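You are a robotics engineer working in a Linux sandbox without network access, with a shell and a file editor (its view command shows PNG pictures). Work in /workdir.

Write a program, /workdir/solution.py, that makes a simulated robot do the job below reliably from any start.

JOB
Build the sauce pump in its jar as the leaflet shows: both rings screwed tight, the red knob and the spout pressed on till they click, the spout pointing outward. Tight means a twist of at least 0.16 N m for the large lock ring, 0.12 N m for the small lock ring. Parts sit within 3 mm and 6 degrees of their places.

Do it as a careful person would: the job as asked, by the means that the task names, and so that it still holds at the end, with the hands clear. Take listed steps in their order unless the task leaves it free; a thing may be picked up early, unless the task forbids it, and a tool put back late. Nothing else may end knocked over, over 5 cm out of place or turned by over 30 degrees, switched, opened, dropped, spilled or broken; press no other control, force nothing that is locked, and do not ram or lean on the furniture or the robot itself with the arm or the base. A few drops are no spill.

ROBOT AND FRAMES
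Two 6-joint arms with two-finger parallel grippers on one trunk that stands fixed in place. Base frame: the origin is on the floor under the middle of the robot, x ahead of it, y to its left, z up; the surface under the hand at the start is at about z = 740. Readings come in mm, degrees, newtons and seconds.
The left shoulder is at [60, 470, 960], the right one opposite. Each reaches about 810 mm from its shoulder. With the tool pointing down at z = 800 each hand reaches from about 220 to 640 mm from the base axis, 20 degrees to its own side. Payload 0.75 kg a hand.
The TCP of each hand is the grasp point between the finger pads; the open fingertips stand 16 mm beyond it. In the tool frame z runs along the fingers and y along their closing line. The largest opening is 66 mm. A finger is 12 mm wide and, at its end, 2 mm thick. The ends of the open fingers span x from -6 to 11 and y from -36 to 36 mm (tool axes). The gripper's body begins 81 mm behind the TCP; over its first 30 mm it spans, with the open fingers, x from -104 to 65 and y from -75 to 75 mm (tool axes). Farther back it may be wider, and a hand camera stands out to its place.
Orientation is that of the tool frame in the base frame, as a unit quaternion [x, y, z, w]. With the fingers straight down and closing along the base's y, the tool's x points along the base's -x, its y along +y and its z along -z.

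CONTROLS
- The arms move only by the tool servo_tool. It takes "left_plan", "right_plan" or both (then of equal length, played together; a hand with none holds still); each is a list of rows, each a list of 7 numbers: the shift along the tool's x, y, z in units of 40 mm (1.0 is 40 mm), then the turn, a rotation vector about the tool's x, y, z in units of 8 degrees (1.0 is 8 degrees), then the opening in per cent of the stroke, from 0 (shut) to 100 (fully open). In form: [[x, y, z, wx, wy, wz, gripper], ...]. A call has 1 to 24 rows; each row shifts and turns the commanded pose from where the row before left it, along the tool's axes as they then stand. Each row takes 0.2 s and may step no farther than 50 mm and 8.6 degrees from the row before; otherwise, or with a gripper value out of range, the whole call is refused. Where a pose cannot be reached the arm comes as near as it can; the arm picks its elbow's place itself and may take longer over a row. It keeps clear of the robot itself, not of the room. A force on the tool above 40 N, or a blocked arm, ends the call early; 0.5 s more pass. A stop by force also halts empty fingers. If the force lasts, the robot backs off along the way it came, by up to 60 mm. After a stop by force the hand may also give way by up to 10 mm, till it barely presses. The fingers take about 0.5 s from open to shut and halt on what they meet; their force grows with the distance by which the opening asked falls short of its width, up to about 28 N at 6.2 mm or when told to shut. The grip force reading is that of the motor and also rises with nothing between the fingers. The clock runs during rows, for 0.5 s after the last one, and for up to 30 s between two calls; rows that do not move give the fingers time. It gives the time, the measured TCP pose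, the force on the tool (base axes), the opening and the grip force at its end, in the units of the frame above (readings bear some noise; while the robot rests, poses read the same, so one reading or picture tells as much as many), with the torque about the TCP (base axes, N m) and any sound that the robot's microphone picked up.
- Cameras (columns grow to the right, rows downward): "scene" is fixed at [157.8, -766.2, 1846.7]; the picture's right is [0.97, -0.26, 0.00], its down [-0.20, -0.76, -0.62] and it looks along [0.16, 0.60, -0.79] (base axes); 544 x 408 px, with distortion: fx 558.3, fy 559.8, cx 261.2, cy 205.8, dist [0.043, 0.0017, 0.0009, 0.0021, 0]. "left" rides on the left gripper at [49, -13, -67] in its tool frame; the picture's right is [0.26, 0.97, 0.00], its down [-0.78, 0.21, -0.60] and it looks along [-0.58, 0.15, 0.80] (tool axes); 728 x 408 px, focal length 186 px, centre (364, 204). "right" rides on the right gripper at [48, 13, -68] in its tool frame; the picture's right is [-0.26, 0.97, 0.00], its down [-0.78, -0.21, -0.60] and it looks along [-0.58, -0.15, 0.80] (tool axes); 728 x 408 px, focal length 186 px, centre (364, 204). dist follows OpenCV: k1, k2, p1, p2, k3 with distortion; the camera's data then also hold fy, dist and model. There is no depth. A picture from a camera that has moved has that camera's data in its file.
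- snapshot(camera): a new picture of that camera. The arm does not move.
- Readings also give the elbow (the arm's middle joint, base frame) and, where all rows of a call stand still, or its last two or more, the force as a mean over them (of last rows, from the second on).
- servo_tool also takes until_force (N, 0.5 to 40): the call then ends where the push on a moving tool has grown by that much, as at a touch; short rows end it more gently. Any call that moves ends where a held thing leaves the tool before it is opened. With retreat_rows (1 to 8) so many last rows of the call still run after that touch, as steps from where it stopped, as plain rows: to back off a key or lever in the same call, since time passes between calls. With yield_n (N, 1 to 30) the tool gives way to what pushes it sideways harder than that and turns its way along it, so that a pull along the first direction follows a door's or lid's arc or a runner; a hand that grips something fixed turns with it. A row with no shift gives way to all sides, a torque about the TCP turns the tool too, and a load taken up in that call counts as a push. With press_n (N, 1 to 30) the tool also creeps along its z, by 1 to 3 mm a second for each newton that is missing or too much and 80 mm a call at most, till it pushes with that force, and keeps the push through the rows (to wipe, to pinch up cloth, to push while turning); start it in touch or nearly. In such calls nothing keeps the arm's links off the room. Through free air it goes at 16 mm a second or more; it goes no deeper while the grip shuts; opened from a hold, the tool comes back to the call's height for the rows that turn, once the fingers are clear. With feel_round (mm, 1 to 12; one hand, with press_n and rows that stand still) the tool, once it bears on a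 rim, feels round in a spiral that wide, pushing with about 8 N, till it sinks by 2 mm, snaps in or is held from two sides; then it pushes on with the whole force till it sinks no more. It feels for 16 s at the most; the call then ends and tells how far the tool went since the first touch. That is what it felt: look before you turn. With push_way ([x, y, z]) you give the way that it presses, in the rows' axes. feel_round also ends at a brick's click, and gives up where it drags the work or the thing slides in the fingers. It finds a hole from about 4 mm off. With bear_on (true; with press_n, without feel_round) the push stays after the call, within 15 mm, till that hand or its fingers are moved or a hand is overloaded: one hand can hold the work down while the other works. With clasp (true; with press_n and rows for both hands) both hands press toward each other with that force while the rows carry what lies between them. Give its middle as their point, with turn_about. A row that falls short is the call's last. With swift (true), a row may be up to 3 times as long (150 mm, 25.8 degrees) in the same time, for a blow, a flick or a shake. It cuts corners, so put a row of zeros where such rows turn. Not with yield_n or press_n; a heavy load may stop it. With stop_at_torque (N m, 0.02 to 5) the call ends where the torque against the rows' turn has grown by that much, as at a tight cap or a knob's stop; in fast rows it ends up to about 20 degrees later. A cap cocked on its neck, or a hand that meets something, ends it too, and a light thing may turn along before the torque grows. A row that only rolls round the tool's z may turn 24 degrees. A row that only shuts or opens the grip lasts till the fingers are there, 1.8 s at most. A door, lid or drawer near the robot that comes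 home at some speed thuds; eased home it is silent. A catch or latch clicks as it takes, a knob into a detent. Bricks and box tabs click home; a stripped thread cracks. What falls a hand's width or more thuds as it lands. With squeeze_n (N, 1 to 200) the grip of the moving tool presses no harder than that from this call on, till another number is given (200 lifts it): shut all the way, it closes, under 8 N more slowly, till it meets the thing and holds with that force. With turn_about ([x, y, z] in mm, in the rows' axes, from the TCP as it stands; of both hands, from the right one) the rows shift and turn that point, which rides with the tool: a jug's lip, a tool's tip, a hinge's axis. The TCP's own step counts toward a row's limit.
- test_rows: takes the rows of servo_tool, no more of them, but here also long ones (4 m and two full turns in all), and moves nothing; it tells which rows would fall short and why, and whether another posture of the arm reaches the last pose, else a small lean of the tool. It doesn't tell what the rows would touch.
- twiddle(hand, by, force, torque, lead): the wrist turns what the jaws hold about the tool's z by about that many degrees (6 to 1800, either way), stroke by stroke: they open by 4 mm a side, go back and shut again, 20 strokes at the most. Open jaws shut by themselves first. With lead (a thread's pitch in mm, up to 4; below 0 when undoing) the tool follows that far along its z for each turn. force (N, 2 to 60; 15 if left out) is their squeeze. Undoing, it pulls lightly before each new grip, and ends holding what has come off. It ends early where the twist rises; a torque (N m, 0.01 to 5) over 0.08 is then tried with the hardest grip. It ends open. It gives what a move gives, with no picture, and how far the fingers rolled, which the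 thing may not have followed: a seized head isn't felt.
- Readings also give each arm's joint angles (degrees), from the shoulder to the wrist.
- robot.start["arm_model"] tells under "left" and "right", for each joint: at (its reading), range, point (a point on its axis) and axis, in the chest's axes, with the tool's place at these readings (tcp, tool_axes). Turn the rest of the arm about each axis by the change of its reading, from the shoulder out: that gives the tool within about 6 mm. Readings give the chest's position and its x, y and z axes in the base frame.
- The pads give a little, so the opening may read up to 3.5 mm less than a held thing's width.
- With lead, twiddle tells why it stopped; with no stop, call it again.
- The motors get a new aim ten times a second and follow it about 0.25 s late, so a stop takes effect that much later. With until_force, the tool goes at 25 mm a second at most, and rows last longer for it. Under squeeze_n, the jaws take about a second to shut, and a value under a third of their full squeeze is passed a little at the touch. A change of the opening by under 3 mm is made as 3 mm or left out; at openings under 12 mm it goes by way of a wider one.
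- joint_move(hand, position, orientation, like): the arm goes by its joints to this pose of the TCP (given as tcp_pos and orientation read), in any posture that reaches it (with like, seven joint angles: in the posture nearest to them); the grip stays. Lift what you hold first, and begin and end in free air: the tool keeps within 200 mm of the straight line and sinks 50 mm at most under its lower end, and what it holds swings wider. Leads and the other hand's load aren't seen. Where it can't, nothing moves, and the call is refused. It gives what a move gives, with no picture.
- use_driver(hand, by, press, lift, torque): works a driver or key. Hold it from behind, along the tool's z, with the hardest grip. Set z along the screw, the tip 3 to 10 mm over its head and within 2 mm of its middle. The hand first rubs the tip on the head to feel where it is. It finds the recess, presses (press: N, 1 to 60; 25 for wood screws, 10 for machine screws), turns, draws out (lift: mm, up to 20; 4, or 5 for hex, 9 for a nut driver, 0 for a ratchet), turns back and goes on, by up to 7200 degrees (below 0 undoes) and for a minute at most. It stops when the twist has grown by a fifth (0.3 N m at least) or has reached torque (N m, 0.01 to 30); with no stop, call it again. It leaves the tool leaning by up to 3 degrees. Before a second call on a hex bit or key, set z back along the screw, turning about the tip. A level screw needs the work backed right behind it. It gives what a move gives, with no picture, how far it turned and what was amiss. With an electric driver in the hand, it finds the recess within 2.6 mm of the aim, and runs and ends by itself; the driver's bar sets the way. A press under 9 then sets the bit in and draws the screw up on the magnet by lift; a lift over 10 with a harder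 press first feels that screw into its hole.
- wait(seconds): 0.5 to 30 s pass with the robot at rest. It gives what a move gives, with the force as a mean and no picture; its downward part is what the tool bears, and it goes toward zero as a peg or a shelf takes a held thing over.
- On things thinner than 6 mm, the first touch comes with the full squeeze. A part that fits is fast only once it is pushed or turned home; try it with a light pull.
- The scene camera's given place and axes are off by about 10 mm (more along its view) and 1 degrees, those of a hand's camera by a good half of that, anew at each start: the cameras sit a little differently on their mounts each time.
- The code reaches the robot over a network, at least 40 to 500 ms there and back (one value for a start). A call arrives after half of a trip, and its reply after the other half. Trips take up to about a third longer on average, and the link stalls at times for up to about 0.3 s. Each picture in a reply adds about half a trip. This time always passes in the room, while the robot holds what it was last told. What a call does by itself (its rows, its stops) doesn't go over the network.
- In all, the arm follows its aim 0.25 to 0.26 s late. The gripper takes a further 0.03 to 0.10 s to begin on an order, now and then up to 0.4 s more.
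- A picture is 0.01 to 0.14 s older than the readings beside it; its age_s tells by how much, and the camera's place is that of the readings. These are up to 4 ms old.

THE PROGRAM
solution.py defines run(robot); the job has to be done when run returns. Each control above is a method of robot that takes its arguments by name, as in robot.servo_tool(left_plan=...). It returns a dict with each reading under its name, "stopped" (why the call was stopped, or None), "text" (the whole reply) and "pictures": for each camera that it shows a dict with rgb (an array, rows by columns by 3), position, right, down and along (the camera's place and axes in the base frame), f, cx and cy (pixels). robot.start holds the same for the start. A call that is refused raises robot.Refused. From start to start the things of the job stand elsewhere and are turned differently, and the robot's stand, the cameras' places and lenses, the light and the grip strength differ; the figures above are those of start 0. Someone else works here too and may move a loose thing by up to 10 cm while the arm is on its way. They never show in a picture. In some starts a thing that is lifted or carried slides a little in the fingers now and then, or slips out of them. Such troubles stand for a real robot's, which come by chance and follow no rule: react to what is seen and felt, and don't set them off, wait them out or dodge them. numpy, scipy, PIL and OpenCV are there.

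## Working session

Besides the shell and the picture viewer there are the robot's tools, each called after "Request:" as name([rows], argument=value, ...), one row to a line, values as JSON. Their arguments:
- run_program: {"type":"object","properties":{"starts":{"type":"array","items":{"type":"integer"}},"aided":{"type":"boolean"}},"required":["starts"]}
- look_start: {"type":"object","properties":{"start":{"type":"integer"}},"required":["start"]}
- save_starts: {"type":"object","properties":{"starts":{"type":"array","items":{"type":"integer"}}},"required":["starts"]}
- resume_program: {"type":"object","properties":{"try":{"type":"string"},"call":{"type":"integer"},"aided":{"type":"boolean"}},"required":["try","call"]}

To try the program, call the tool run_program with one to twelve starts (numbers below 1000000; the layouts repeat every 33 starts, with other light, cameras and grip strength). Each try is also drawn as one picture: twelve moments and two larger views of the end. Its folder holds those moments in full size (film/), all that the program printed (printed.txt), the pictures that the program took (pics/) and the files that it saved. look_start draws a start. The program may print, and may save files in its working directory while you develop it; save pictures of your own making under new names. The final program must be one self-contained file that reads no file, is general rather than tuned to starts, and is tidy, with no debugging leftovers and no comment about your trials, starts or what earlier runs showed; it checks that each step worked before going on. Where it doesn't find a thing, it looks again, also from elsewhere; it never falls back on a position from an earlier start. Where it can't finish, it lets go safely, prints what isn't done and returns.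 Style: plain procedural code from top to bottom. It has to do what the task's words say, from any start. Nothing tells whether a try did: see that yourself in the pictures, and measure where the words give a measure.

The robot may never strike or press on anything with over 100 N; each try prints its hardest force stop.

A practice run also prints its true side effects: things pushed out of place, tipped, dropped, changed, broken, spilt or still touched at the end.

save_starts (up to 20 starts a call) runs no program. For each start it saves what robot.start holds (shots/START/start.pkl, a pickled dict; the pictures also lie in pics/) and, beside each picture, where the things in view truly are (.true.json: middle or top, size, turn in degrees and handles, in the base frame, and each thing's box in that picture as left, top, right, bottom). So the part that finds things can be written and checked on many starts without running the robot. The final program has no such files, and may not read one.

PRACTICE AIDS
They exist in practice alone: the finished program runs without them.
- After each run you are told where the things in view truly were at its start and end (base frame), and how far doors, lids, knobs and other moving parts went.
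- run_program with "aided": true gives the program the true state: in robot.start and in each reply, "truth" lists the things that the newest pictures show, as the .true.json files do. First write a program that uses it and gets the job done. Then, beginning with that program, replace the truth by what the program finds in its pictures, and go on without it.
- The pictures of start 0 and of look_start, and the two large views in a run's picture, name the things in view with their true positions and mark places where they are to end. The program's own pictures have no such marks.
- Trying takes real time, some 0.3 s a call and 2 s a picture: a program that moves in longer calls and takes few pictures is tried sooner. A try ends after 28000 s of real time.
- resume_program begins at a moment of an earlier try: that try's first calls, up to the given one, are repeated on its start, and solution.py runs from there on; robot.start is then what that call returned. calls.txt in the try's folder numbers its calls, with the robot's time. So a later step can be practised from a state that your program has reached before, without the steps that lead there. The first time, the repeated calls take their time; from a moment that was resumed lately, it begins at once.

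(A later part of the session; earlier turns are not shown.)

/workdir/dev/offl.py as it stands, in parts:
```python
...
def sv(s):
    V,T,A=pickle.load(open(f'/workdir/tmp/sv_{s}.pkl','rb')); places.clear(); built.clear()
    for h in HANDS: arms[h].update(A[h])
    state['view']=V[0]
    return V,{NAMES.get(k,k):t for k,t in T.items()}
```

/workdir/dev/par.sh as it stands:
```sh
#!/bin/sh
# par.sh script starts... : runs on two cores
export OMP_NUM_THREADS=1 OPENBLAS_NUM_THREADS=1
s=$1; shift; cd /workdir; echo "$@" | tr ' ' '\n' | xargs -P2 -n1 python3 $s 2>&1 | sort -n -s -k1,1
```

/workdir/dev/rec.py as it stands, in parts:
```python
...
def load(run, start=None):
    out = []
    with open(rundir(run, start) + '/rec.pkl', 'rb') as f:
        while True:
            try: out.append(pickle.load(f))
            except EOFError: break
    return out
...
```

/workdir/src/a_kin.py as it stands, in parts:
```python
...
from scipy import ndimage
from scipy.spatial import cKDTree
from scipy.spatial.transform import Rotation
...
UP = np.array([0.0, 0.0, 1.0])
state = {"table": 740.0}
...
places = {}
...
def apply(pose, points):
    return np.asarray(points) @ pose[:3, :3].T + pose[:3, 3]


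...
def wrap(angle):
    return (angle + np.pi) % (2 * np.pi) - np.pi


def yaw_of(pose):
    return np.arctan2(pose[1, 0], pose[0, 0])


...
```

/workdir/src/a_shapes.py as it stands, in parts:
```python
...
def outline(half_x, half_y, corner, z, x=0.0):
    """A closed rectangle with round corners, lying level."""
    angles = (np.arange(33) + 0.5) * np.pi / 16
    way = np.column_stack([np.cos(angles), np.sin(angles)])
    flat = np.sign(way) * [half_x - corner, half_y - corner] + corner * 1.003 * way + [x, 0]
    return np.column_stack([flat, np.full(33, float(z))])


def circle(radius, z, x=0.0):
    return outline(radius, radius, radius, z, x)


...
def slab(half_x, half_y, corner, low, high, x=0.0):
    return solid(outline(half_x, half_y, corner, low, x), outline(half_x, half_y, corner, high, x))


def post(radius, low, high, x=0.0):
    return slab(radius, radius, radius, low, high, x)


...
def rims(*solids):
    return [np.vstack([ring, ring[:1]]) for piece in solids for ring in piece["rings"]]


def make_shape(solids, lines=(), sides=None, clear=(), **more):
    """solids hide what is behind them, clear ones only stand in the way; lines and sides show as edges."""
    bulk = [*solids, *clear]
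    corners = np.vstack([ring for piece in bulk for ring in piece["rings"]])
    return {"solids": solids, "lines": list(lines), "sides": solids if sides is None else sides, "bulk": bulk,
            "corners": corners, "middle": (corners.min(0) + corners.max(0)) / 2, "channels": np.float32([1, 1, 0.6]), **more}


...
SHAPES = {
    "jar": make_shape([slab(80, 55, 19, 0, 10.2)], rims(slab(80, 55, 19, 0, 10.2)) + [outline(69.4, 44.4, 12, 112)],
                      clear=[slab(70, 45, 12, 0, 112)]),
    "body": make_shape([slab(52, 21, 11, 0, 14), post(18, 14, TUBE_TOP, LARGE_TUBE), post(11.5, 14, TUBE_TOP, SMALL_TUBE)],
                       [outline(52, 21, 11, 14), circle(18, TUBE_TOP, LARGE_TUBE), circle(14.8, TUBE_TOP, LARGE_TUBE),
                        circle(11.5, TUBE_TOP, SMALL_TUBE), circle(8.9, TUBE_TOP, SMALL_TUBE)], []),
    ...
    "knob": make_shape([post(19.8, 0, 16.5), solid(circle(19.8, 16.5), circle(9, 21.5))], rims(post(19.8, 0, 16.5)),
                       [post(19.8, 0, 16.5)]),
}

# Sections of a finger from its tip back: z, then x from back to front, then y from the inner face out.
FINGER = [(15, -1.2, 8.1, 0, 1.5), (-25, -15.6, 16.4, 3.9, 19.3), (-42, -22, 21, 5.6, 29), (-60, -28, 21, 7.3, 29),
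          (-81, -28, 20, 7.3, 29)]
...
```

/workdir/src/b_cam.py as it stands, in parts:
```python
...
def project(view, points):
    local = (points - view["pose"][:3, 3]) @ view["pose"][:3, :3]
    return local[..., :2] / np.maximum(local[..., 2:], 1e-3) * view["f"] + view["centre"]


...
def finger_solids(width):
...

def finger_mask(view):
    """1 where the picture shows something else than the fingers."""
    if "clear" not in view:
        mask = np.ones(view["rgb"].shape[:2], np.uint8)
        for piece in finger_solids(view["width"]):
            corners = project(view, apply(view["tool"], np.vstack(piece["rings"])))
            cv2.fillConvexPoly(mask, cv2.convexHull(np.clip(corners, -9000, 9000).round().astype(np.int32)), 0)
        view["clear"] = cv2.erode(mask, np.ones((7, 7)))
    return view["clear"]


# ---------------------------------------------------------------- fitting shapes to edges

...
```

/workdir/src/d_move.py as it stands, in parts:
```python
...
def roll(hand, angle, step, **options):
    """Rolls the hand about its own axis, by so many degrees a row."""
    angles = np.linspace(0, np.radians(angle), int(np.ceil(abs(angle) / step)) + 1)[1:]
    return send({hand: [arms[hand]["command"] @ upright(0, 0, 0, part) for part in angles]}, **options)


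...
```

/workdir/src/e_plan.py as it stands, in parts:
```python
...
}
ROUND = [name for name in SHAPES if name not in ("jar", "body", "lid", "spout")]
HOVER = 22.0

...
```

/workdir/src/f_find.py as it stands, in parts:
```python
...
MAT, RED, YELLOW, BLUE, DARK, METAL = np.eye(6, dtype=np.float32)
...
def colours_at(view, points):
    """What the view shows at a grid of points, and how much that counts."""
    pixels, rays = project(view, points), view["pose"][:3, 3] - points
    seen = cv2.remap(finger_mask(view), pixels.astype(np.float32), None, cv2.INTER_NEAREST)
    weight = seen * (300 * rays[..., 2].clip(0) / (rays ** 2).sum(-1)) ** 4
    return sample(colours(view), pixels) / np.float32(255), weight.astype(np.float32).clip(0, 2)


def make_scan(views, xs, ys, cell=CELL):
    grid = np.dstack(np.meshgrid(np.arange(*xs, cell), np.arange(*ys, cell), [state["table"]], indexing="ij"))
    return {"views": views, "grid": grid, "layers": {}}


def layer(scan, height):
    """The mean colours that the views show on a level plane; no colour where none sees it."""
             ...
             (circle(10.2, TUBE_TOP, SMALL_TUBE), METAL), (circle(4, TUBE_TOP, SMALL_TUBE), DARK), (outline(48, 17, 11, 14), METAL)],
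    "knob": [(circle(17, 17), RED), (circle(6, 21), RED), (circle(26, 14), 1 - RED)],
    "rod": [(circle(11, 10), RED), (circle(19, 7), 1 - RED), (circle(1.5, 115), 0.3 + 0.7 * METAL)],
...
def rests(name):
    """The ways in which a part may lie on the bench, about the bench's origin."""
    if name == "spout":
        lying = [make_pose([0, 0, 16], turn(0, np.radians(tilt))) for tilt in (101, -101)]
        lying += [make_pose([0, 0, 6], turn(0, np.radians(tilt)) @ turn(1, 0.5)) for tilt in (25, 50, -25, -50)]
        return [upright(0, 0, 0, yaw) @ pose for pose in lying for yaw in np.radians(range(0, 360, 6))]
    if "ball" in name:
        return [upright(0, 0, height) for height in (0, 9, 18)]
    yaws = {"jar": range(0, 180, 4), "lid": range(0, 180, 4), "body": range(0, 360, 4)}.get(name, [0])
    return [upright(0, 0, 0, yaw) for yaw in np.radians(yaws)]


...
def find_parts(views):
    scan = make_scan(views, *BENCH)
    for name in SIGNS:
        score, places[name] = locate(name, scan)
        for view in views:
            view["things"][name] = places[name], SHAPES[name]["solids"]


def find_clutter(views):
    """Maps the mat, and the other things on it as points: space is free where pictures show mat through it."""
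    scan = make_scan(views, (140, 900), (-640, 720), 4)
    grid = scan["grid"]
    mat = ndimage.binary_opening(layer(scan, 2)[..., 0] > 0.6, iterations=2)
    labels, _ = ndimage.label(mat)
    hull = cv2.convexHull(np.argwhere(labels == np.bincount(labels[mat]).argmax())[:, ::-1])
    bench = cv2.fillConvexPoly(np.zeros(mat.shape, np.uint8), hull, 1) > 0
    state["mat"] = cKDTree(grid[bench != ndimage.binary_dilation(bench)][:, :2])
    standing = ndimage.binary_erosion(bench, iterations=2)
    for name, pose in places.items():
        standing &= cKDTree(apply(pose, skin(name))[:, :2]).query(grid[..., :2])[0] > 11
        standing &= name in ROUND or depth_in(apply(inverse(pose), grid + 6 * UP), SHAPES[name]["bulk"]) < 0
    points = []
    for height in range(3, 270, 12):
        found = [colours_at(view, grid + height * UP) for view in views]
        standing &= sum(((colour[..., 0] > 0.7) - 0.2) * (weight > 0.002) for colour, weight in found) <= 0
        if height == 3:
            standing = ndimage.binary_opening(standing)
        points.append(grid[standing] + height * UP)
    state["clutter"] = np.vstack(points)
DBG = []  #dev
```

View /workdir/tmp/o.png

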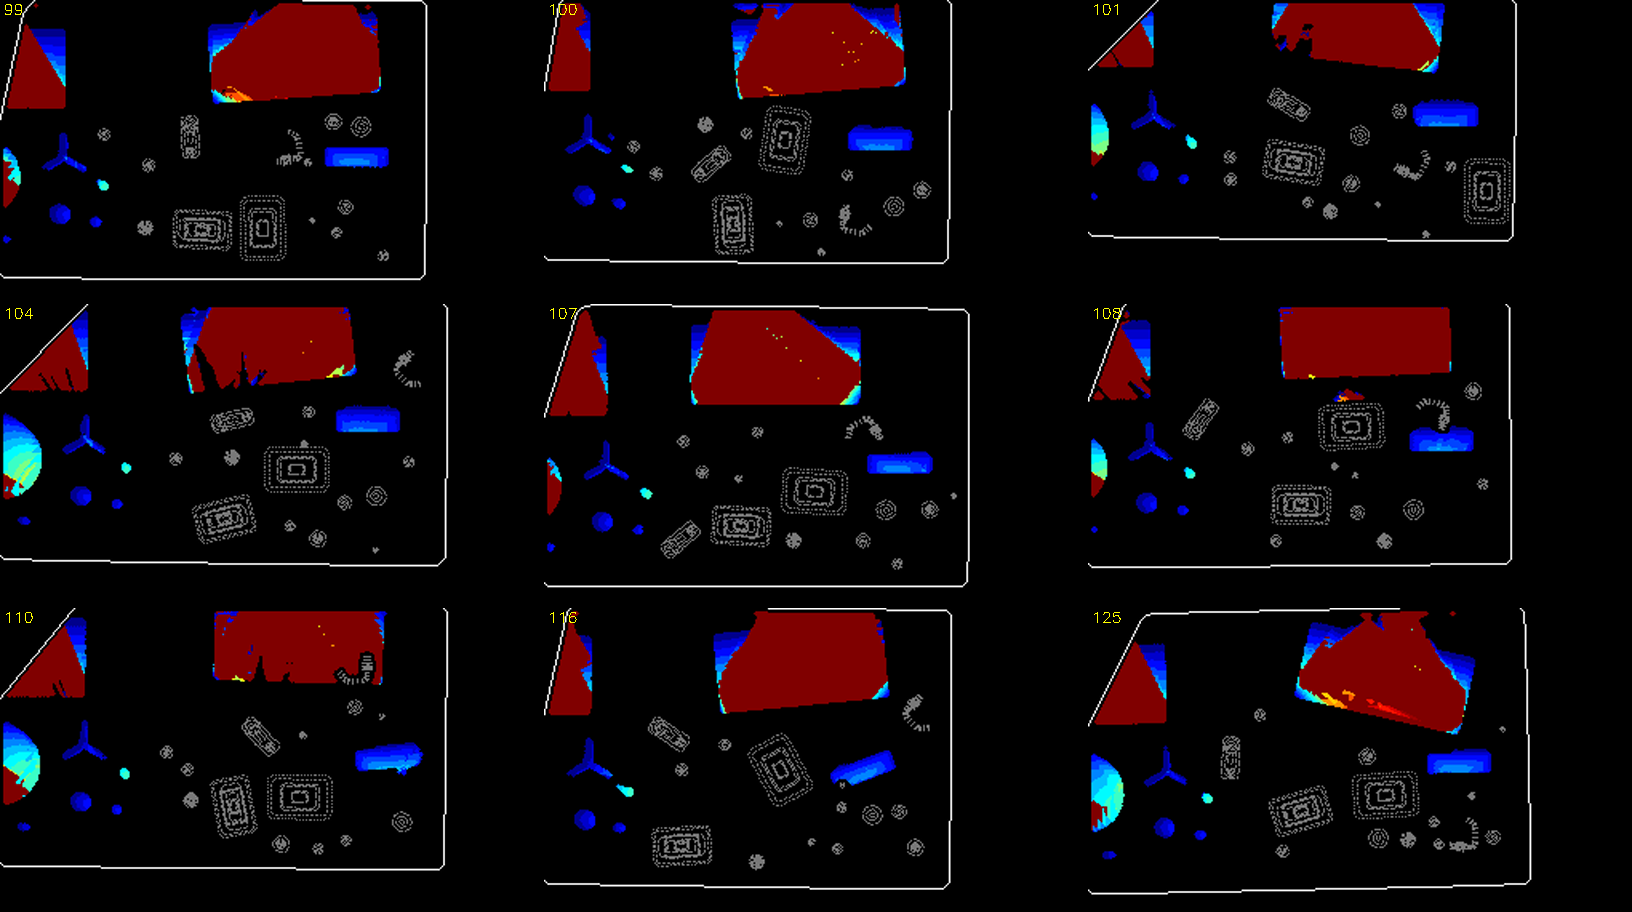

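```bash
cd /workdir && python3 - <<'E'
s=open('src/f_find.py').read()
a=s.index('def find_clutter'); b=s.index('DBG = []')
s=s[:a]+'''def find_clutter(views):
    """Maps the mat, and the other things on it as points: space is free where pictures show mat through it."""
    known = [(pose, SHAPES[name]["bulk"]) for name, pose in places.items()]
    views = [{**view, "clear": finger_mask(view) * mask_of(view, known)} for view in views]
    scan = make_scan(views, (140, 900), (-640, 720), 4)
    grid = scan["grid"]
    labels, _ = ndimage.label(ndimage.binary_opening(layer(scan, 2) @ MAT > 0.6, iterations=2))
    state["mat"] = ConvexHull(grid[labels == np.bincount(labels[labels > 0]).argmax()][:, :2]).equations
    standing, points = mat_margin(grid) > 8, []
    for height in range(3, 270, 12):
        found = [colours_at(view, grid + height * UP) for view in views]
        free = sum(((colour @ MAT > 0.7) - 0.2) * (weight > 0.002) for colour, weight in found)
        if height == 3:
            standing = ndimage.binary_opening(standing & (free < -0.5))
            labels, count = ndimage.label(standing)
            # Thin uprights escape the carving, so each large foot counts as bearing a post.
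            feet = [grid[labels == k + 1] for k in range(count)]
            points += [foot.mean(0) + circle(6, z)[::4] for foot in feet if len(foot) > 70 for z in range(0, 160, 10)]
        # Of a tall thing only the foot is sure to be as near as it looks.
        standing &= (free <= 0) & (np.roll(standing, 1, 0) | (height < 90))
        points.append(grid[standing & ~ndimage.binary_erosion(standing)] + height * UP)
    state["clutter"] = np.vstack(points)


def mat_margin(points):
    """How far inside the mat's edge the points are."""
    return -(points[..., :2] @ state["mat"][:, :2].T + state["mat"][:, 2]).max(-1)
'''+s[b:]
s=s.replace('''    "knob": [(circle(17, 17)''','''    "drying block": [(outline(75, 20, 3, 20), BLUE), (outline(88, 33, 8, 14), 1 - BLUE)],
    "knob": [(circle(17, 17)''')
s=s.replace('''    yaws = {"jar": range(0, 180, 4), "lid": range(0, 180, 4), "body": range(0, 360, 4)}.get(name, [0])
''','''    yaws = [0] if name in ROUND else range(0, 360 if name == "body" else 180, 4)
''')
open('src/f_find.py','w').write(s)
k=open('src/a_kin.py').read()
k=k.replace("from scipy.spatial import cKDTree","from scipy.spatial import ConvexHull, cKDTree")
open('src/a_kin.py','w').write(k)
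k=open('src/a_shapes.py').read()
k=k.replace('''                       [post(19.8, 0, 16.5)]),
}
''','''                       [post(19.8, 0, 16.5)]),
    "drying block": make_shape([slab(80, 25, 6, 0, 20)], rims(slab(80, 25, 6, 0, 20)), []),
}
ROUND = [name for name in SHAPES if name not in ("jar", "body", "lid", "spout", "drying block")]
''')
open('src/a_shapes.py','w').write(k)
k=open('src/e_plan.py').read()
k=k.replace('''ROUND = [name for name in SHAPES if name not in ("jar", "body", "lid", "spout")]
''','')
open('src/e_plan.py','w').write(k)
k=open('src/b_cam.py').read()
a=k.index('def finger_mask'); b=k.index('# ---------------------------------------------------------------- fitting')
k=k[:a]+'''def mask_of(view, things):
    """1 where the picture shows something else than the things, each given as (pose, solids)."""
    mask = np.ones(view["rgb"].shape[:2], np.uint8)
    for pose, solids in things:
        for piece in solids:
            corners = apply(pose, np.vstack(piece["rings"]))
            corners = project(view, corners[(corners - view["pose"][:3, 3]) @ view["pose"][:3, 2] > 1])
            if len(corners):
                cv2.fillConvexPoly(mask, cv2.convexHull(np.clip(corners, -9000, 9000).round().astype(np.int32)), 0)
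    return cv2.erode(mask, np.ones((7, 7)))


def finger_mask(view):
    if "clear" not in view:
        view["clear"] = mask_of(view, [(view["tool"], finger_solids(view["width"]))])
    return view["clear"]


'''+k[b:]
open('src/b_cam.py','w').write(k)
E
cat > dev/prep2.py <<'E'
"""caches detection + clutter in tmp/det_<s>.pkl"""
from offl import *
cv2.setNumThreads(1)
def err(n,P,T):
    c=apply(P,(31,0,33) if n=='spout' else (0,0,0))[:2]
    d=min(np.linalg.norm(c-T[m]['centre'][:2]) for m in T if m==n or 'collar' in n and 'collar' in m)
    if n in('lid','body','spout') and abs(wrap(yaw_of(P)-np.radians(T[n]['yaw'])))>.25: d+=100
    return d
for s in map(int,sys.argv[1:]):
    V,T=sv(s); t0=time.time(); DBG.clear(); find_parts(V); find_clutter(V)
    pickle.dump((dict(places),[(n,a,b,P,err(n,P,T)) for n,a,b,P in DBG],state['clutter'],state['mat'],state['mat tone']),open(f'/workdir/tmp/det_{s}.pkl','wb'))
    print(s,'%.0fs'%(time.time()-t0),len(state['clutter']),[n for n,P in places.items() if err(n,P,T)>18],flush=True)
E
cat >> dev/offl.py <<'E'
def det(s):
    V,T=sv(s); p,_,state['clutter'],state['mat'],state['mat tone']=pickle.load(open(f'/workdir/tmp/det_{s}.pkl','rb')); places.update(p); return V,T
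E
(dev/par.sh dev/prep2.py $(seq 99 131) > tmp/prep2.txt 2>&1 &) ; for f in 7 8 9 10 11; do echo "--- e$f"; grep -v "^$" dev/e$f.py | cut -c1-220; done; echo --- e14; cut -c1-200 dev/e14.py
```

```text
--- e7
def main(robot):
    start_arms(robot)
    rng = np.random.default_rng(1)
    out = []
    PLAY = np.radians([0.12, 0.55, 0.45, 0.15, 0.2, 0.15])
    for trial in range(12):
        variant = trial % 3
        G = {h: make_pose([rng.uniform(330, 420), s * rng.uniform(110, 300), rng.uniform(830, 960)], pointing(rng.uniform(-90, 90))) for h, s in zip(HANDS, (1, -1))}
        for h in HANDS: arms[h]['lag'] = np.array([-PLAY, PLAY]) + np.radians([0, -.5, .2, 0, 0, 0])
        send({h: commands_along(h, [shifted(G[h], 30 * UP), G[h]], 40) for h in HANDS})
        Q = {h: joints_for(h, G[h]) for h in HANDS}
        E = [[true_pose(h)[:3, 3] - G[h][:3, 3] for h in HANDS]]
        A = np.radians([0.4, 1.3, -1.1, 0.6, 0.6, 0.5])
        for it in range(6):
            cmd = {}
            for h in HANDS:
                a = arms[h]; err = Q[h] - a['joints']
                if variant == 0:
                    a['lag'] = a['lag'] + err * (0.8 if it < 2 else 0.5)
                    c = Q[h] + a['lag'].mean(0)
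                    cmd[h] = [forward(h, c + A * (-1) ** i * (1 - i / 8)) for i in range(9)]
                elif variant == 1:
                    err = joints_for(h, make_pose(G[h][:3, 3], true_pose(h)[:3, :3])) - a['joints'] if it else err
                    big = abs(err) > np.radians([.03, .04, .05, .1, .1, .2])
                    a['lag'] = a['lag'] + err * 0.8
                    a['way'] = np.where(big, np.sign(err), a['way'])
                    cmd[h] = [forward(h, Q[h] + a['lag'].mean(0) + a['way'] * PLAY * 0.8)] * 2
                else:
                    cmd[h] = [shifted(a['command'], G[h][:3, 3] - true_pose(h)[:3, 3])] * 2
            send(cmd)
            E.append([true_pose(h)[:3, 3] - G[h][:3, 3] for h in HANDS])
        for dz in (10, 30):
            send({h: commands_along(h, [shifted(G[h], -dz * UP)], 4) for h in HANDS} if variant < 2 else {h: [shifted(arms[h]['command'], -k * UP * (10 if dz == 10 else 20) / 3) for k in (1, 2, 3)] for h in HANDS})
            E.append([true_pose(h)[:3, 3] - G[h][:3, 3] + dz * UP for h in HANDS])
        E = np.array(E)
        for k in range(2): log(variant, 'lat', np.hypot(E[:, k, 0], E[:, k, 1]).round(1), 'z', E[:, k, 2].round(1))
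--- e8
def main(robot):
    start_arms(robot); TAG[0] = 'survey'
    views = survey()
--- e9
def insert(name, target, seat, rise, release=0.0, tspread=None, yaws=None, leans=(0,15,30,45,-15,-30), tip=(0,0,0), keep=False):
    base = places[target] @ seat
    goals = turns_of(base) if name in ROUND else [base @ upright(0,0,0,a) for a in (yaws or [0])]
    t=_time.process_time(); way = plan(name, places[name], goals, rise, leans); log('plan', name, '%.1f s' % (_time.process_time()-t))
    hand = way['hand']; seat = inverse(places[target]) @ way['goal']
    pick(name, way); TAG[0] = 'put ' + name
    at = lambda h: tool_for(hand, shifted(places[target] @ seat, h * UP))
    go(hand, viewpoint(hand, at(rise + HOVER), target))
    v = [look(hand)]
    sp = tspread or [4,4,1.5,0,0,0.03]
    refit(target, v, sp); refit_load(hand, v, 6)
    settle(hand, at(rise + 8), apply(arms[hand]['grip'], tip))
    v = [look(hand)]
    refit(target, v, np.array(sp)/4, 0); refit_load(hand, v, 0)
    settle(hand, at(rise + 8), apply(arms[hand]['grip'], tip), within=0.5)
    rel = lambda: inverse(places[target] @ seat) @ places[name]
    log('   hover', ps(rel())); say_truth(name, target)
    for h in [rise - 6, release] if rise - 6 > release else [release]:
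        st = move(hand, at(h), stride=8, free=False)
        log('   down to', h, st, ps(rel()), 'force', arms[hand]['force']); look(hand); say_truth(name, target)
        if rel()[2,3] > h + 4: break
    if keep: return hand, way
    let_go(hand, way['width']); look(hand); say_truth(name, target); built.append(name)
    places[name] = places[target] @ seat
    checkpoint(name)
def main(robot):
    start_arms(robot)
    cal = _pk.load(open('/workdir/tmp/cal12_0.pkl','rb'))
    for h in HANDS: arms[h].update(cal[h])
    truth_places(_T)
    insert('body', 'jar', upright(0,0,12), 100, yaws=[0,np.pi])
    insert('large ball', 'body', upright(LARGE_TUBE,0,TUBE_TOP), 0, -1)
    insert('small ball', 'body', upright(SMALL_TUBE,0,TUBE_TOP), 0, -0.5)
    for n in ('large ball','small ball'): places[n] = shifted(places[n], -100*UP)
    insert('spring', 'body', upright(LARGE_TUBE,0,TUBE_TOP-22), 22)
    places['spring'] = shifted(places['spring'], -60*UP)
    insert('rod', 'body', upright(LARGE_TUBE,0,TUBE_TOP-45), 45)
--- e10
def push(hand, name, forces, rel):
    anchor = true_pose(hand)
    for f in forces:
        move(hand, shifted(anchor, (true_pose(hand)[2,3] - anchor[2,3]) * UP), push=f)
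        log('pushed', f, ps(rel()), arms[hand]['force']); heard = state['reply'].get('heard'); v = [look(hand)]; say_truth(name)
        if heard: break
    move(hand, shifted(anchor, (true_pose(hand)[2,3] - anchor[2,3]) * UP), push=0.01); log('eased', ps(rel()), arms[hand]['force'])
def main(robot):
    restore(robot, '/workdir/runs/019_start0/ck_331.pkl')
    hand, way, rel = insert('spout', 'body', upright(SMALL_TUBE,0,TUBE_TOP-16), 19, release=6, keep=True, leans=[s*l for s in (1,-1) for l in range(50,100,6)])
    checkpoint('spout in')
    push(hand, 'spout', (4, 8, 12, 16, 20, 24), rel)
    arms[hand]['load'] = None; set_opening(hand, 32, rows=2); move(hand, true_pose(hand) @ make_pose([0,0,-45]), stride=12); look(hand); say_truth('spout', 'jar')
    places['spout'] = places['body'] @ upright(SMALL_TUBE,0,TUBE_TOP-16)
    checkpoint('spout')
    hand, way, rel = insert('knob', 'rod', upright(0,0,103.5), 14, release=6, keep=True, tspread=[0.7,0.7,0.7,0.015,0.015,0])
    checkpoint('knob on')
    push(hand, 'knob', (4, 8, 12, 16, 20, 24), rel)
    let_go(hand, 40); look(hand); say_truth('knob', 'rod'); checkpoint('knob')
    P = arms[hand]['command'] @ make_pose([0,0,-10])
    for k in range(2):
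        take_readings(robot.joint_move(hand=hand, position=P[:3,3].tolist(), orientation=Rotation.from_matrix(P[:3,:3]).as_quat().tolist(), like=state['reply'][hand + '_joint angles']))
        arms[hand]['command'] = P; log('jm', np.degrees(joints_for(hand, P) - arms[hand]['joints']), np.degrees(arms[hand]['lag']))
        go(hand, home_pose(hand)); log('jm', np.degrees(joints_for(hand, arms[hand]['command']) - arms[hand]['joints'])); P = arms[hand]['command']
--- e11
def jac(h,q):
    P=forward(h,q); J=[]
    for d in np.eye(6)*1e-5:
        Q=forward(h,q+d); J.append(np.r_[(Q[:3,3]-P[:3,3])/1000,Rotation.from_matrix(Q[:3,:3]@P[:3,:3].T).as_rotvec()]/1e-5)
    return np.array(J)
def main(robot):
    start_arms(robot); h='right'; rng=np.random.default_rng(0); D=[]
    arms[h]['opening']=0
    for head,lean in ((0,0),(70,35),(-30,30)):
        G=make_pose([400,-330,752],pointing(head,lean))
        move(h,shifted(G,90*UP)); move(h,shifted(G,30*UP)); move(h,G,stride=5,free=False)
        q0=arms[h]['joints'].copy(); c0=joints_for(h,arms[h]['command'])
        K=np.array([150,200,150,50,50,20.])
        for F in [(0,0,-5),(0,0,-10),(0,0,-15),(0,0,-20),(0,0,-25),(5,0,-25),(-5,0,-25),(0,5,-25),(0,-5,-25),(0,0,-25),(0,0,-15),(0,0,-5)]:
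            c=c0+jac(h,q0)@np.r_[F,0,0,0]/K
            if send({h:[forward(h,c)]*3}): break
            q=arms[h]['joints']; r=state['reply']; tau=-jac(h,q)@np.r_[r[h+'_wrist_force'],r[h+'_moment']]
            D.append(np.r_[c-q,tau]); log(F,arms[h]['force'],forward(h,q)[:3,3]-forward(h,q0)[:3,3],'c-q',np.degrees(c-q),'tau',tau)
        move(h,shifted(G,90*UP),free=False)
    D=np.array(D)
    for j in range(6): log(j,np.polyfit(D[:,j],D[:,6+j],1),np.corrcoef(D[:,j],D[:,6+j])[0,1])
--- e14
def main(robot):
    cached_start(robot, 26)
    hand = 'right'; arm = arms[hand]
    best = None
    for side in (1, -1):
        for hd in (0, 180):
            R = pointing(hd, 0); g = make_pose(np.array([0, side * 43.5, 74]) - R @ PAD, R)
            c = pose_cost(hand, places['jar'] @ g, 100, 20, obstacles('jar'))
            log(side, hd, c, ps(places['jar'] @ g))
            if best is None or c < best[0]: best = (c, g)
    grasp = best[1]
    make_way(hand); arm['opening'] = 36
    go(hand, shifted(places['jar'] @ grasp, 70 * UP))
    refit('jar', [look(hand)], [5,5,1,0,0,0.04])
    start = places['jar'] @ grasp
    def sweep(tag):
        for h in (10, 20, 35, 50, 75, 100, 75, 50, 35, 20, 10, 0):
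            move(hand, shifted(start, h * UP), stride=12, free=False); take_readings(robot.wait(seconds=0.5)); f = arm['force']
            if tag == 'full': look(hand); say_truth('jar')
            log(tag, h, true_pose(hand)[:3, 3] - start[:3, 3], f, np.array(state['reply'][hand + '_moment']), arm['width'])
    settle(hand, start, within=1.2, heights=(45, 8)); sweep('empty')
    settle(hand, start, within=1.2)
    log(set_opening(hand, 0), arm['force']); checkpoint('held'); sweep('full')
    set_opening(hand, 30, rows=2); move(hand, shifted(true_pose(hand), 70 * UP), stride=12); look(hand); say_truth('jar')
```

```bash
cd /workdir
grep -h "insert(" runs/01[4-9]_*/solution.py runs/02[0-4]_*/solution.py 2>/dev/null | grep -v "^def" | sort -u | cut -c1-200; ls runs/015_*; for r in 013 014 015 016 017 018 019; do echo == $r; grep -E "PICK|refit|down to|hover" runs/${r}_*/log.txt | cut -c1-135 | head -22; done | head -120
```

```text
    hand, way, rel = insert('knob', 'rod', upright(0,0,103), 14, release=6, keep=True, tspread=[0.7,0.7,0.7,0.015,0.015,0])
    hand, way, rel = insert('knob', 'rod', upright(0,0,103.5), 14, release=6, keep=True, tspread=[0.7,0.7,0.7,0.015,0.015,0])
    hand, way, rel = insert('large ring', 'bush', upright(0,0,112-124.7), 86, gate2=24, release=16, keep=True, tspread=[2,2,1,0,0,0])
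    hand, way, rel = insert('spout', 'body', upright(SMALL_TUBE,0,TUBE_TOP-16), 18, release=8, keep=True, leans=(45,55,65))
    hand, way, rel = insert('spout', 'body', upright(SMALL_TUBE,0,TUBE_TOP-16), 18, release=8, keep=True, leans=[s*l for s in (1,-1) for l in range(50,100,6)])
    hand, way, rel = insert('spout', 'body', upright(SMALL_TUBE,0,TUBE_TOP-16), 19, release=6, keep=True, leans=[s*l for s in (1,-1) for l in range(50,100,6)])
    insert('bush', 'rod', upright(0,0,41), 74, tspread=[1,1,3,0.04,0.04,0], tip=(0,0,0))
    insert('bush', 'rod', upright(0,0,42), 73, tspread=[1,1,3,0.04,0.04,0], tip=(0,0,0))
    insert('first collar', 'rod', upright(0,0,65), 50, tspread=[0.7,0.7,0.7,0.015,0.015,0], release=1)
    insert('lid', 'body', upright(0,0,100), 104, gate2=32)
    insert('lid', 'body', upright(0,0,92), 112, gate2=40)
    insert('rod', 'body', upright(LARGE_TUBE,0,TUBE_TOP-48), 48)
    insert('second collar', 'rod', upright(0,0,75.3), 39.7, tspread=[0.7,0.7,0.7,0.015,0.015,0], release=1)
    insert('small ring', 'body', upright(SMALL_TUBE,0,118), 14, release=1)
    insert('spring', 'body', upright(LARGE_TUBE,0,TUBE_TOP-22), 22)
calls.txt
ck_125.pkl
ck_147.pkl
film
film.png
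log.txt
pics
printed.txt
rec.pkl
solution.py
== 013
   0.0 #0 PICK body left cost 5.6 [585.56 245.23 869.  ] yaw 138.0 tilt 180.0
   5.0 #3    refit body [555.28 241.87 739.23] yaw -176.9 tilt 0.0 moved [-2.07  4.25 -0.77] share 0.52 n 145
  20.6 #16    refit jar [324.6   68.76 740.1 ] yaw -179.2 tilt 0.0 moved [ 1.29 -5.78  0.1 ] share 0.34 n 39
  26.0 #22    refit jar [324.61  68.95 740.09] yaw -179.2 tilt 0.0 moved [-0.01 -0.19 -0.  ] share 0.04 n 75
  30.9 #27    hover [  0.11  -0.18 108.07] yaw -0.2 tilt 0.2
  32.1 #28    down to 94 None [-0.45  1.   98.99] yaw -0.2 tilt 0.4 force [ 1.4 -1.3 -1.7]
  34.5 #32 PICK large ball right cost 9.0 [491.27 -46.54 760.53] yaw -120.0 tilt 165.0
  40.7 #35    refit large ball [492.27 -50.97 739.95] yaw -0.0 tilt 0.0 moved [ 1.27 -3.97 -0.05] share 0.62 n 24
  54.3 #48    refit body [326.14  60.91 754.17] yaw -179.0 tilt 0.0 moved [-1.42  8.06  2.08] share 0.56 n 92
  59.6 #54    refit body [326.37  60.69 754.31] yaw -179.4 tilt 0.0 moved [-0.23  0.23  0.14] share 0.52 n 123
  64.6 #59    hover [-0.01 -0.65  7.98] yaw -0.3 tilt 0.3
  65.8 #60    down to -1 None [ 0.92 -0.36 -1.36] yaw 0.0 tilt 0.3 force [2.7 3.1 1.7]
  68.4 #64 PICK small ball right cost 11.0 [348.11 -64.39 757.22] yaw 120.0 tilt 165.0
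  73.4 #66    refit small ball [345.13 -62.85 740.01] yaw 0.0 tilt 0.0 moved [ 0.13 -3.85  0.01] share 0.60 n 15
  86.9 #79    refit body [326.38  59.9  754.67] yaw -179.1 tilt 0.0 moved [0.   0.79 0.36] share 0.56 n 126
  92.1 #85    refit body [326.82  59.65 754.69] yaw -178.9 tilt 0.0 moved [-0.44  0.26  0.02] share 0.56 n 89
  95.2 #88    hover [0.05 0.22 7.99] yaw 0.0 tilt 0.2
  96.4 #89    down to -0.5 None [-0.05 -0.4   1.9 ] yaw -0.0 tilt 0.2 force [0.1 0.4 1.2]
  99.0 #93 PICK spring left cost 6.9 [562.38 461.09 783.  ] yaw 165.0 tilt 180.0
 105.4 #96    refit spring [558.73 462.49 740.  ] yaw 0.0 tilt 0.0 moved [-0.27  0.49 -0.  ] share 0.00 n 98
 119.9 #107    refit body [326.58  60.82 754.58] yaw -179.7 tilt 0.0 moved [ 0.22 -1.17 -0.11] share 0.53 n 113
 125.1 #113    refit body [326.42  60.46 754.66] yaw -179.7 tilt 0.0 moved [0.16 0.36 0.08] share 0.55 n 123
== 014
  99.0 #93 PICK spring left cost 6.9 [562.38 461.09 783.  ] yaw 165.0 tilt 180.0
 105.4 #96    refit spring [559.08 462.45 740.  ] yaw 0.0 tilt 0.0 moved [0.08 0.45 0.  ] share 0.00 n 98
 118.8 #106    refit body [326.27  60.61 754.26] yaw -179.6 tilt 0.0 moved [ 0.54 -0.96 -0.43] share 0.56 n 110
 120.3 #108    refit body [326.38  60.59 754.33] yaw -179.7 tilt 0.0 moved [-0.12  0.02  0.07] share 0.53 n 231
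 122.3 #110    hover [ 0.14 -0.41 25.81] yaw -0.1 tilt 0.4
 123.5 #111    down to 13 None [ 0.44  0.   18.43] yaw -0.1 tilt 0.7 force [-0.4 -0.4  1.9]
 125.0 #113    down to 0.0 None [0.83 0.86 6.38] yaw -0.1 tilt 1.2 force [ 1.1 -0.8  1.5]
 127.6 #117 PICK rod left cost 4.1 [485.03 348.25 839.  ] yaw 150.0 tilt 180.0
 130.4 #119    refit rod [486.07 345.95 739.81] yaw -0.0 tilt 0.0 moved [ 4.07 -4.05 -0.19] share 0.49 n 131
 141.9 #128    refit body [326.59  60.88 754.54] yaw -179.6 tilt 0.0 moved [-0.21 -0.29  0.21] share 0.57 n 100
 143.2 #130    refit body [326.67  60.76 754.62] yaw -179.6 tilt 0.0 moved [-0.08  0.12  0.08] share 0.55 n 193
 146.5 #133    hover [-0.03 -0.35 50.85] yaw -0.0 tilt 0.3
 147.6 #134    down to 39 None [-0.3  -0.29 39.85] yaw 0.0 tilt 0.3 force [ 4.1 -5.8  0.1]
 149.5 #136    down to 0.0 None [ 0.55 -0.83  1.95] yaw 0.0 tilt 0.2 force [-0.2  0.   1.1]
== 015
  99.0 #93 PICK spring left cost 6.9 [562.38 461.09 783.  ] yaw 165.0 tilt 180.0
 105.3 #96    refit spring [559.02 462.3  740.  ] yaw 0.0 tilt 0.0 moved [0.02 0.3  0.  ] share 0.00 n 100
 110.5 #100    refit spring [473.49 443.17 740.05] yaw 0.0 tilt 0.0 moved [ 3.49 -3.83  0.05] share 0.40 n 96
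 125.2 #110    refit body [326.61  61.01 754.43] yaw -179.5 tilt 0.0 moved [ 0.19 -1.36 -0.27] share 0.55 n 109
 126.5 #112    refit body [326.59  60.85 754.5 ] yaw -179.5 tilt 0.0 moved [0.02 0.16 0.07] share 0.50 n 228
 132.5 #118    hover [ 0.64 -0.16 26.8 ] yaw -0.1 tilt 0.2
 133.7 #119    down to 13 None [ 0.5 -0.1 15.1] yaw -0.1 tilt 0.4 force [ 0.2 -0.9  0.7]
 134.9 #121    down to 0.0 None [0.59 0.01 2.89] yaw -0.0 tilt 0.4 force [ 0.6 -0.5  1.7]
 137.6 #125 PICK rod left cost 4.1 [485.03 348.25 839.  ] yaw 150.0 tilt 180.0
 140.5 #127    refit rod [485.76 346.01 739.89] yaw 0.0 tilt 0.0 moved [ 3.76 -3.99 -0.11] share 0.52 n 130
 152.0 #136    refit body [326.32  60.93 754.29] yaw -179.6 tilt 0.0 moved [ 0.28 -0.08 -0.21] share 0.53 n 98
 153.3 #138    refit body [326.44  60.79 754.36] yaw -179.7 tilt 0.0 moved [-0.12  0.14  0.06] share 0.52 n 199
 155.4 #140    hover [ 0.1  -0.02 53.15] yaw 0.3 tilt 0.5
 156.6 #141    down to 39 None [-0.58  0.14 38.95] yaw 0.3 tilt 0.5 force [ 4.7 -6.3  0.5]
 158.5 #143    down to 0.0 None [-0.03  0.12  5.34] yaw 0.5 tilt 0.2 force [-0.2 -0.8  1.1]
== 016
 161.3 #147 PICK lid left cost 9.2 [322.81 229.51 769.03] yaw -93.0 tilt 165.0
 167.9 #150    refit lid [323.06 212.26 739.84] yaw -93.3 tilt 0.0 moved [ 1.68  1.15 -0.16] share 0.37 n 188
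 179.6 #159    refit body [327.38  60.48 754.53] yaw -179.7 tilt 0.0 moved [-0.94  0.32  0.18] share 0.51 n 19
 182.0 #161    refit body [327.43  60.46 754.55] yaw -179.7 tilt 0.0 moved [-0.05  0.02  0.01] share 0.53 n 19
 187.1 #165    hover [ 0.02 -0.05 36.36] yaw 0.3 tilt 0.4
 188.2 #166    down to 23 None [ 0.6  -0.06 23.15] yaw 0.2 tilt 0.1 force [ 0.9 -0.3 -0.6]
 189.7 #168    down to 0.0 None [ 0.75 -0.18  0.44] yaw -0.1 tilt 0.2 force [ 0.1  0.6 -0.2]
 192.4 #173    refit lid [326.29  61.35 845.48] yaw -179.9 tilt 0.0 moved [ 1.14 -0.9  -1.07] share 0.39 n 99
 192.4 #173    refit rod [356.66  61.09 833.72] yaw -29.7 tilt 2.4 moved [ 0.12  0.23 -4.64] share 0.37 n 78
 192.4 #173    refit body [326.04  61.33 756.48] yaw -179.8 tilt 0.0 moved [ 1.39 -0.88  1.94] share 0.29 n 99
 192.4 #173 PICK bush left cost 13.6 [329.38 356.09 769.5 ] yaw 165.0 tilt 180.0
 196.9 #175    refit bush [328.97 354.66 740.21] yaw 0.0 tilt 0.0 moved [ 2.97 -2.34  0.21] share 0.48 n 142
 207.8 #184    refit rod [356.72  60.43 833.76] yaw -29.7 tilt 0.9 moved [ 0.37 -0.54  0.04] share 0.56 n 45
 209.2 #186    refit rod [356.8   60.36 833.77] yaw -29.7 tilt 0.8 moved [ 0.1  -0.03  0.01] share 0.61 n 45
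 212.2 #189    hover [ 1.29  1.   76.65] yaw 0.4 tilt 0.5
 213.4 #190    down to 65 None [ 1.61 -0.49 68.85] yaw 0.5 tilt 0.5 force [ 0.2 -0.2  1.8]
 216.1 #192    down to 0.0 None [-0.05 -3.55 12.11] yaw 0.6 tilt 1.4 force [ 1.  -0.6 15.1]
== 017
 218.7 #196 PICK large ring right cost 8.3 [ 579.53 -180.    766.28] yaw 180.0 tilt 150.0
 226.3 #199    refit large ring [ 580.14 -184.63  740.72] yaw -0.0 tilt 0.0 moved [-1.86 -4.63  0.72] share 0.45 n 162
 238.6 #208    refit bush [356.52  60.63 879.58] yaw -179.6 tilt 0.0 moved [-0.01  0.38  0.28] share 0.45 n 66
 239.9 #210    refit bush [356.67  60.8  879.68] yaw -179.6 tilt 0.0 moved [-0.15 -0.16  0.1 ] share 0.49 n 144
 248.9 #218    hover [ 0.07  0.32 28.17] yaw 0.4 tilt 0.3
 250.1 #219    down to 16 None [-0.48  0.05 16.99] yaw 0.2 tilt 0.4 force [-0.2  1.  -0.2]
 261.3 #228    refit large ring [355.67  61.91 878.41] yaw -179.6 tilt 0.6 moved [ 0.82 -0.91  3.81] share 0.59 n 103
== 018
== 019
 378.0 #242 PICK small ring right cost 6.9 [ 380.52 -142.14  760.53] yaw 165.0 tilt 165.0
 383.7 #245    refit small ring [ 379.4  -146.01  740.02] yaw 0.0 tilt 0.0 moved [-0.6  -4.01  0.02] share 0.47 n 135
 396.2 #254    refit body [326.5   58.71 754.79] yaw -179.4 tilt 0.0 moved [0.02 2.09 0.19] share 0.46 n 39
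 397.7 #256    refit body [326.49  58.68 754.82] yaw -179.4 tilt 0.0 moved [0.01 0.03 0.03] share 0.46 n 39
 403.7 #262    hover [-0.24  0.24 17.83] yaw -0.3 tilt 0.3
 404.8 #263    down to 5 None [0.37 0.32 6.53] yaw -0.5 tilt 0.3 force [-0.2  0.9  1.1]
 405.9 #265    down to 1 None [0.35 0.69 3.12] yaw -0.4 tilt 0.3 force [-0.2  0.8  1.4]
 414.9 #272    refit small ring [291.22  59.24 872.92] yaw 90.6 tilt 0.2 moved [ 0.93 -1.04  0.1 ] share 0.35 n 124
 486.1 #279 PICK first collar right cost 8.7 [ 314.62 -119.36  758.78] yaw 165.0 tilt 150.0
 496.5 #283    refit first collar [ 316.56 -123.56  740.6 ] yaw -0.0 tilt 0.0 moved [-0.44 -3.56  0.6 ] share 0.66 n 90
 508.2 #292    refit rod [356.6   60.85 837.11] yaw -179.6 tilt 0.4 moved [-0.1   0.16  0.01] share 0.53 n 45
 509.5 #294    refit rod [356.6   60.84 837.12] yaw -179.6 tilt 0.4 moved [0.   0.01 0.  ] share 0.50 n 87
 512.5 #297    hover [ 0.36  0.7  52.87] yaw 0.1 tilt 0.4
 513.7 #298    down to 41 None [-0.25 -0.81 40.8 ] yaw -0.2 tilt 0.5 force [0.3 0.7 1.7]
 515.6 #300    down to 1 None [ 1.32 -0.9   2.3 ] yaw -0.0 tilt 0.2 force [0.3 0.6 7.7]
 518.2 #304 PICK second collar right cost 10.5 [ 267.24 -240.21  755.28] yaw 165.0 tilt 150.0
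 523.3 #306    refit second collar [ 258.86 -241.22  740.2 ] yaw 0.0 tilt 0.0 moved [-0.14 -3.22  0.2 ] share 0.77 n 73
 533.8 #315    refit rod [356.4   60.65 837.13] yaw -179.6 tilt 0.9 moved [0.2  0.19 0.02] share 0.56 n 31
 535.3 #317    refit rod [356.39  60.64 837.13] yaw -179.6 tilt 0.9 moved [0.01 0.01 0.  ] share 0.57 n 31
 541.2 #323    hover [-0.29 -0.59 42.33] yaw -0.1 tilt 1.7
 542.4 #324    down to 30.700000000000003 None [-0.74  0.26 42.11] yaw 0.1 tilt 0.2 force [ 2.4  2.5 12.4]
 549.6 #327    down to 1 None [-2.74  1.63  3.23] yaw 0.0 tilt 0.6 force [4.4 4.5 2.2]
```

```bash
cd /workdir && cut -c1-170 runs/025_*/log.txt | head -40; cut -c1-200 dev/e13.py
```

```text
  29.6 #27 left 12.865331587139995 [495.63 -41.19 842.53] yaw 165.0 tilt 150.0 [406.89 -23.18 842.53] yaw 100.0 tilt 150.0
  35.2 #30    refit jar [514.55  32.08 740.03] yaw 75.7 tilt 0.0 moved [7.18 4.46 0.03] share 0.31 n 122
  36.8 #31       step 35 [-0.69  1.57 -6.52]
  38.0 #32       step 8 [0.23 0.05 5.25]
  39.2 #33       step 0 [ 0.24 -0.5   1.86]
  40.2 #34       settle [ 0.42 -0.53 -0.04]
  41.4 #36 2.7 [ 5.2 -6.2  0.3]
  41.4 #37       truth jar [517.0, 24.0, 796.0] yaw 75.0 tilt 0
  42.5 #39    in hand jar [0.15 0.05 0.02] [ 0.7  -1.82  0.18] share 0.32 n 120
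  42.5 #39       truth jar [517.0, 25.0, 796.0] yaw 74.0 tilt 0
  42.5 #39 [514.96  32.93 740.64] yaw 74.7 tilt 0.9 [ 3.5 -3.4 -9.2] 3.1
  44.1 #41    in hand jar [-0.25 -0.79  0.23] [ 1.64 -1.5   0.01] share 0.28 n 124
  44.1 #41       truth jar [517.0, 27.0, 798.0] yaw 73.0 tilt 2
  44.1 #41 [515.75  33.61 743.26] yaw 74.3 tilt 1.9 [  0.7  -0.5 -12.9] 3.4
  45.9 #43    in hand jar [1.67 0.73 0.51] [-1.25  0.36  1.24] share 0.15 n 125
  45.9 #43       truth jar [507.0, 21.0, 807.0] yaw 75.0 tilt 8
  45.9 #43 [504.96  33.34 759.25] yaw 75.8 tilt 0.3 [  2.7  -5.  -19.1] 4.4
  45.9 #44    >> servo_tool stopped in row 4 (left hand): the force on the tool passed its limit at 40 N (the readings are from after the stop); the commanded pose is now
  47.4 #45    in hand jar [-0.56  0.14  0.16] [ 0.35 -3.39 -0.73] share 0.22 n 128
  47.4 #45       truth jar [497.0, 20.0, 796.0] yaw 67.0 tilt 0
  47.4 #45 [498.14  28.5  739.59] yaw 65.7 tilt 0.6 [-10.5  14.9   2.1] 3.1
  47.4 #46    >> servo_tool None ['stops so far: 1, the hardest at 40 N']
  50.8 #47       truth jar [487.0, -1.0, 796.0] yaw 23.0 tilt 0
  50.8 #47 20 [497.51  -7.57 738.43] yaw 11.0 tilt 4.9 [ 19.  -14.9  -8.5]
  50.8 #48    >> servo_tool None ['stops so far: 1, the hardest at 40 N']
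  52.7 #49       truth jar [485.0, -3.0, 796.0] yaw 21.0 tilt 0
  52.7 #49 5 [495.37  -9.3  738.94] yaw 8.8 tilt 5.3 [13.9 -5.6 -9.2]
  52.7 #50    >> servo_tool None ['stops so far: 1, the hardest at 40 N']
  54.2 #51       truth jar [484.0, -3.0, 796.0] yaw 21.0 tilt 0
  54.2 #51 0 [495.47  -9.63 739.37] yaw 9.1 tilt 5.8 [10.8 -3.2 -7.2]
  54.2 #52    >> servo_tool None ['stops so far: 1, the hardest at 40 N']
  55.8 #53       truth jar [481.0, -7.0, 796.0] yaw 20.0 tilt 0
  55.8 #53 -2 [492.35 -13.33 739.79] yaw 8.8 tilt 6.0 [ 1.7  5.9 -8.5]
  55.8 #54    >> servo_tool None ['stops so far: 1, the hardest at 40 N']
  57.2 #55    >> servo_tool None ['stops so far: 1, the hardest at 40 N']
  59.2 #56       truth jar [478.0, -8.0, 796.0] yaw 20.0 tilt 0
  59.2 #56 real time 45
def main(robot):
    cached_start(robot, 3)
    goal = upright(475, -15, 740, np.radians(10))
    way = plan('jar', places['jar'], [goal, goal @ upright(0,0,0,np.pi)], 30, (0,15,30,45,-15,-30,-45))
    hand, grasp, arm = way['hand'], way['grasp'], arms[way['hand']]
    log(hand, way['cost'], ps(places['jar'] @ grasp), ps(way['goal'] @ grasp))
    make_way(hand); arm['opening'] = 40
    go(hand, shifted(places['jar'] @ grasp, 55 * UP))
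    refit('jar', [look(hand)], [5,5,1,0,0,0.04])
    settle(hand, places['jar'] @ grasp, within=1.2, heights=(35, 8)); look(hand)
    log(set_opening(hand, 0), arm['force']); look(hand); say_truth('jar')
    grip = inverse(true_pose(hand)) @ places['jar']
    arm.update(load='jar', grip=grip)
    start = true_pose(hand)
    for h in (10, 25, 50):
        move(hand, shifted(start, h * UP), stride=12); refit_load(hand, [look(hand)]); say_truth('jar'); log(ps(places['jar']), arm['force'], arm['width'])
    move(hand, shifted(way['goal'] @ grasp, 50 * UP), stride=12); refit_load(hand, [look(hand)]); say_truth('jar'); log(ps(places['jar']), arm['force'], arm['width'])
    for h in (20, 5, 0, -2):
        move(hand, shifted(way['goal'] @ grasp, h * UP), stride=8, free=h > 8); look(hand); say_truth('jar'); log(h, ps(places['jar']), arm['force'])
    arm['load'] = None; set_opening(hand, 30, rows=2); move(hand, shifted(true_pose(hand), 60 * UP), stride=12); look(hand); say_truth('jar')
```

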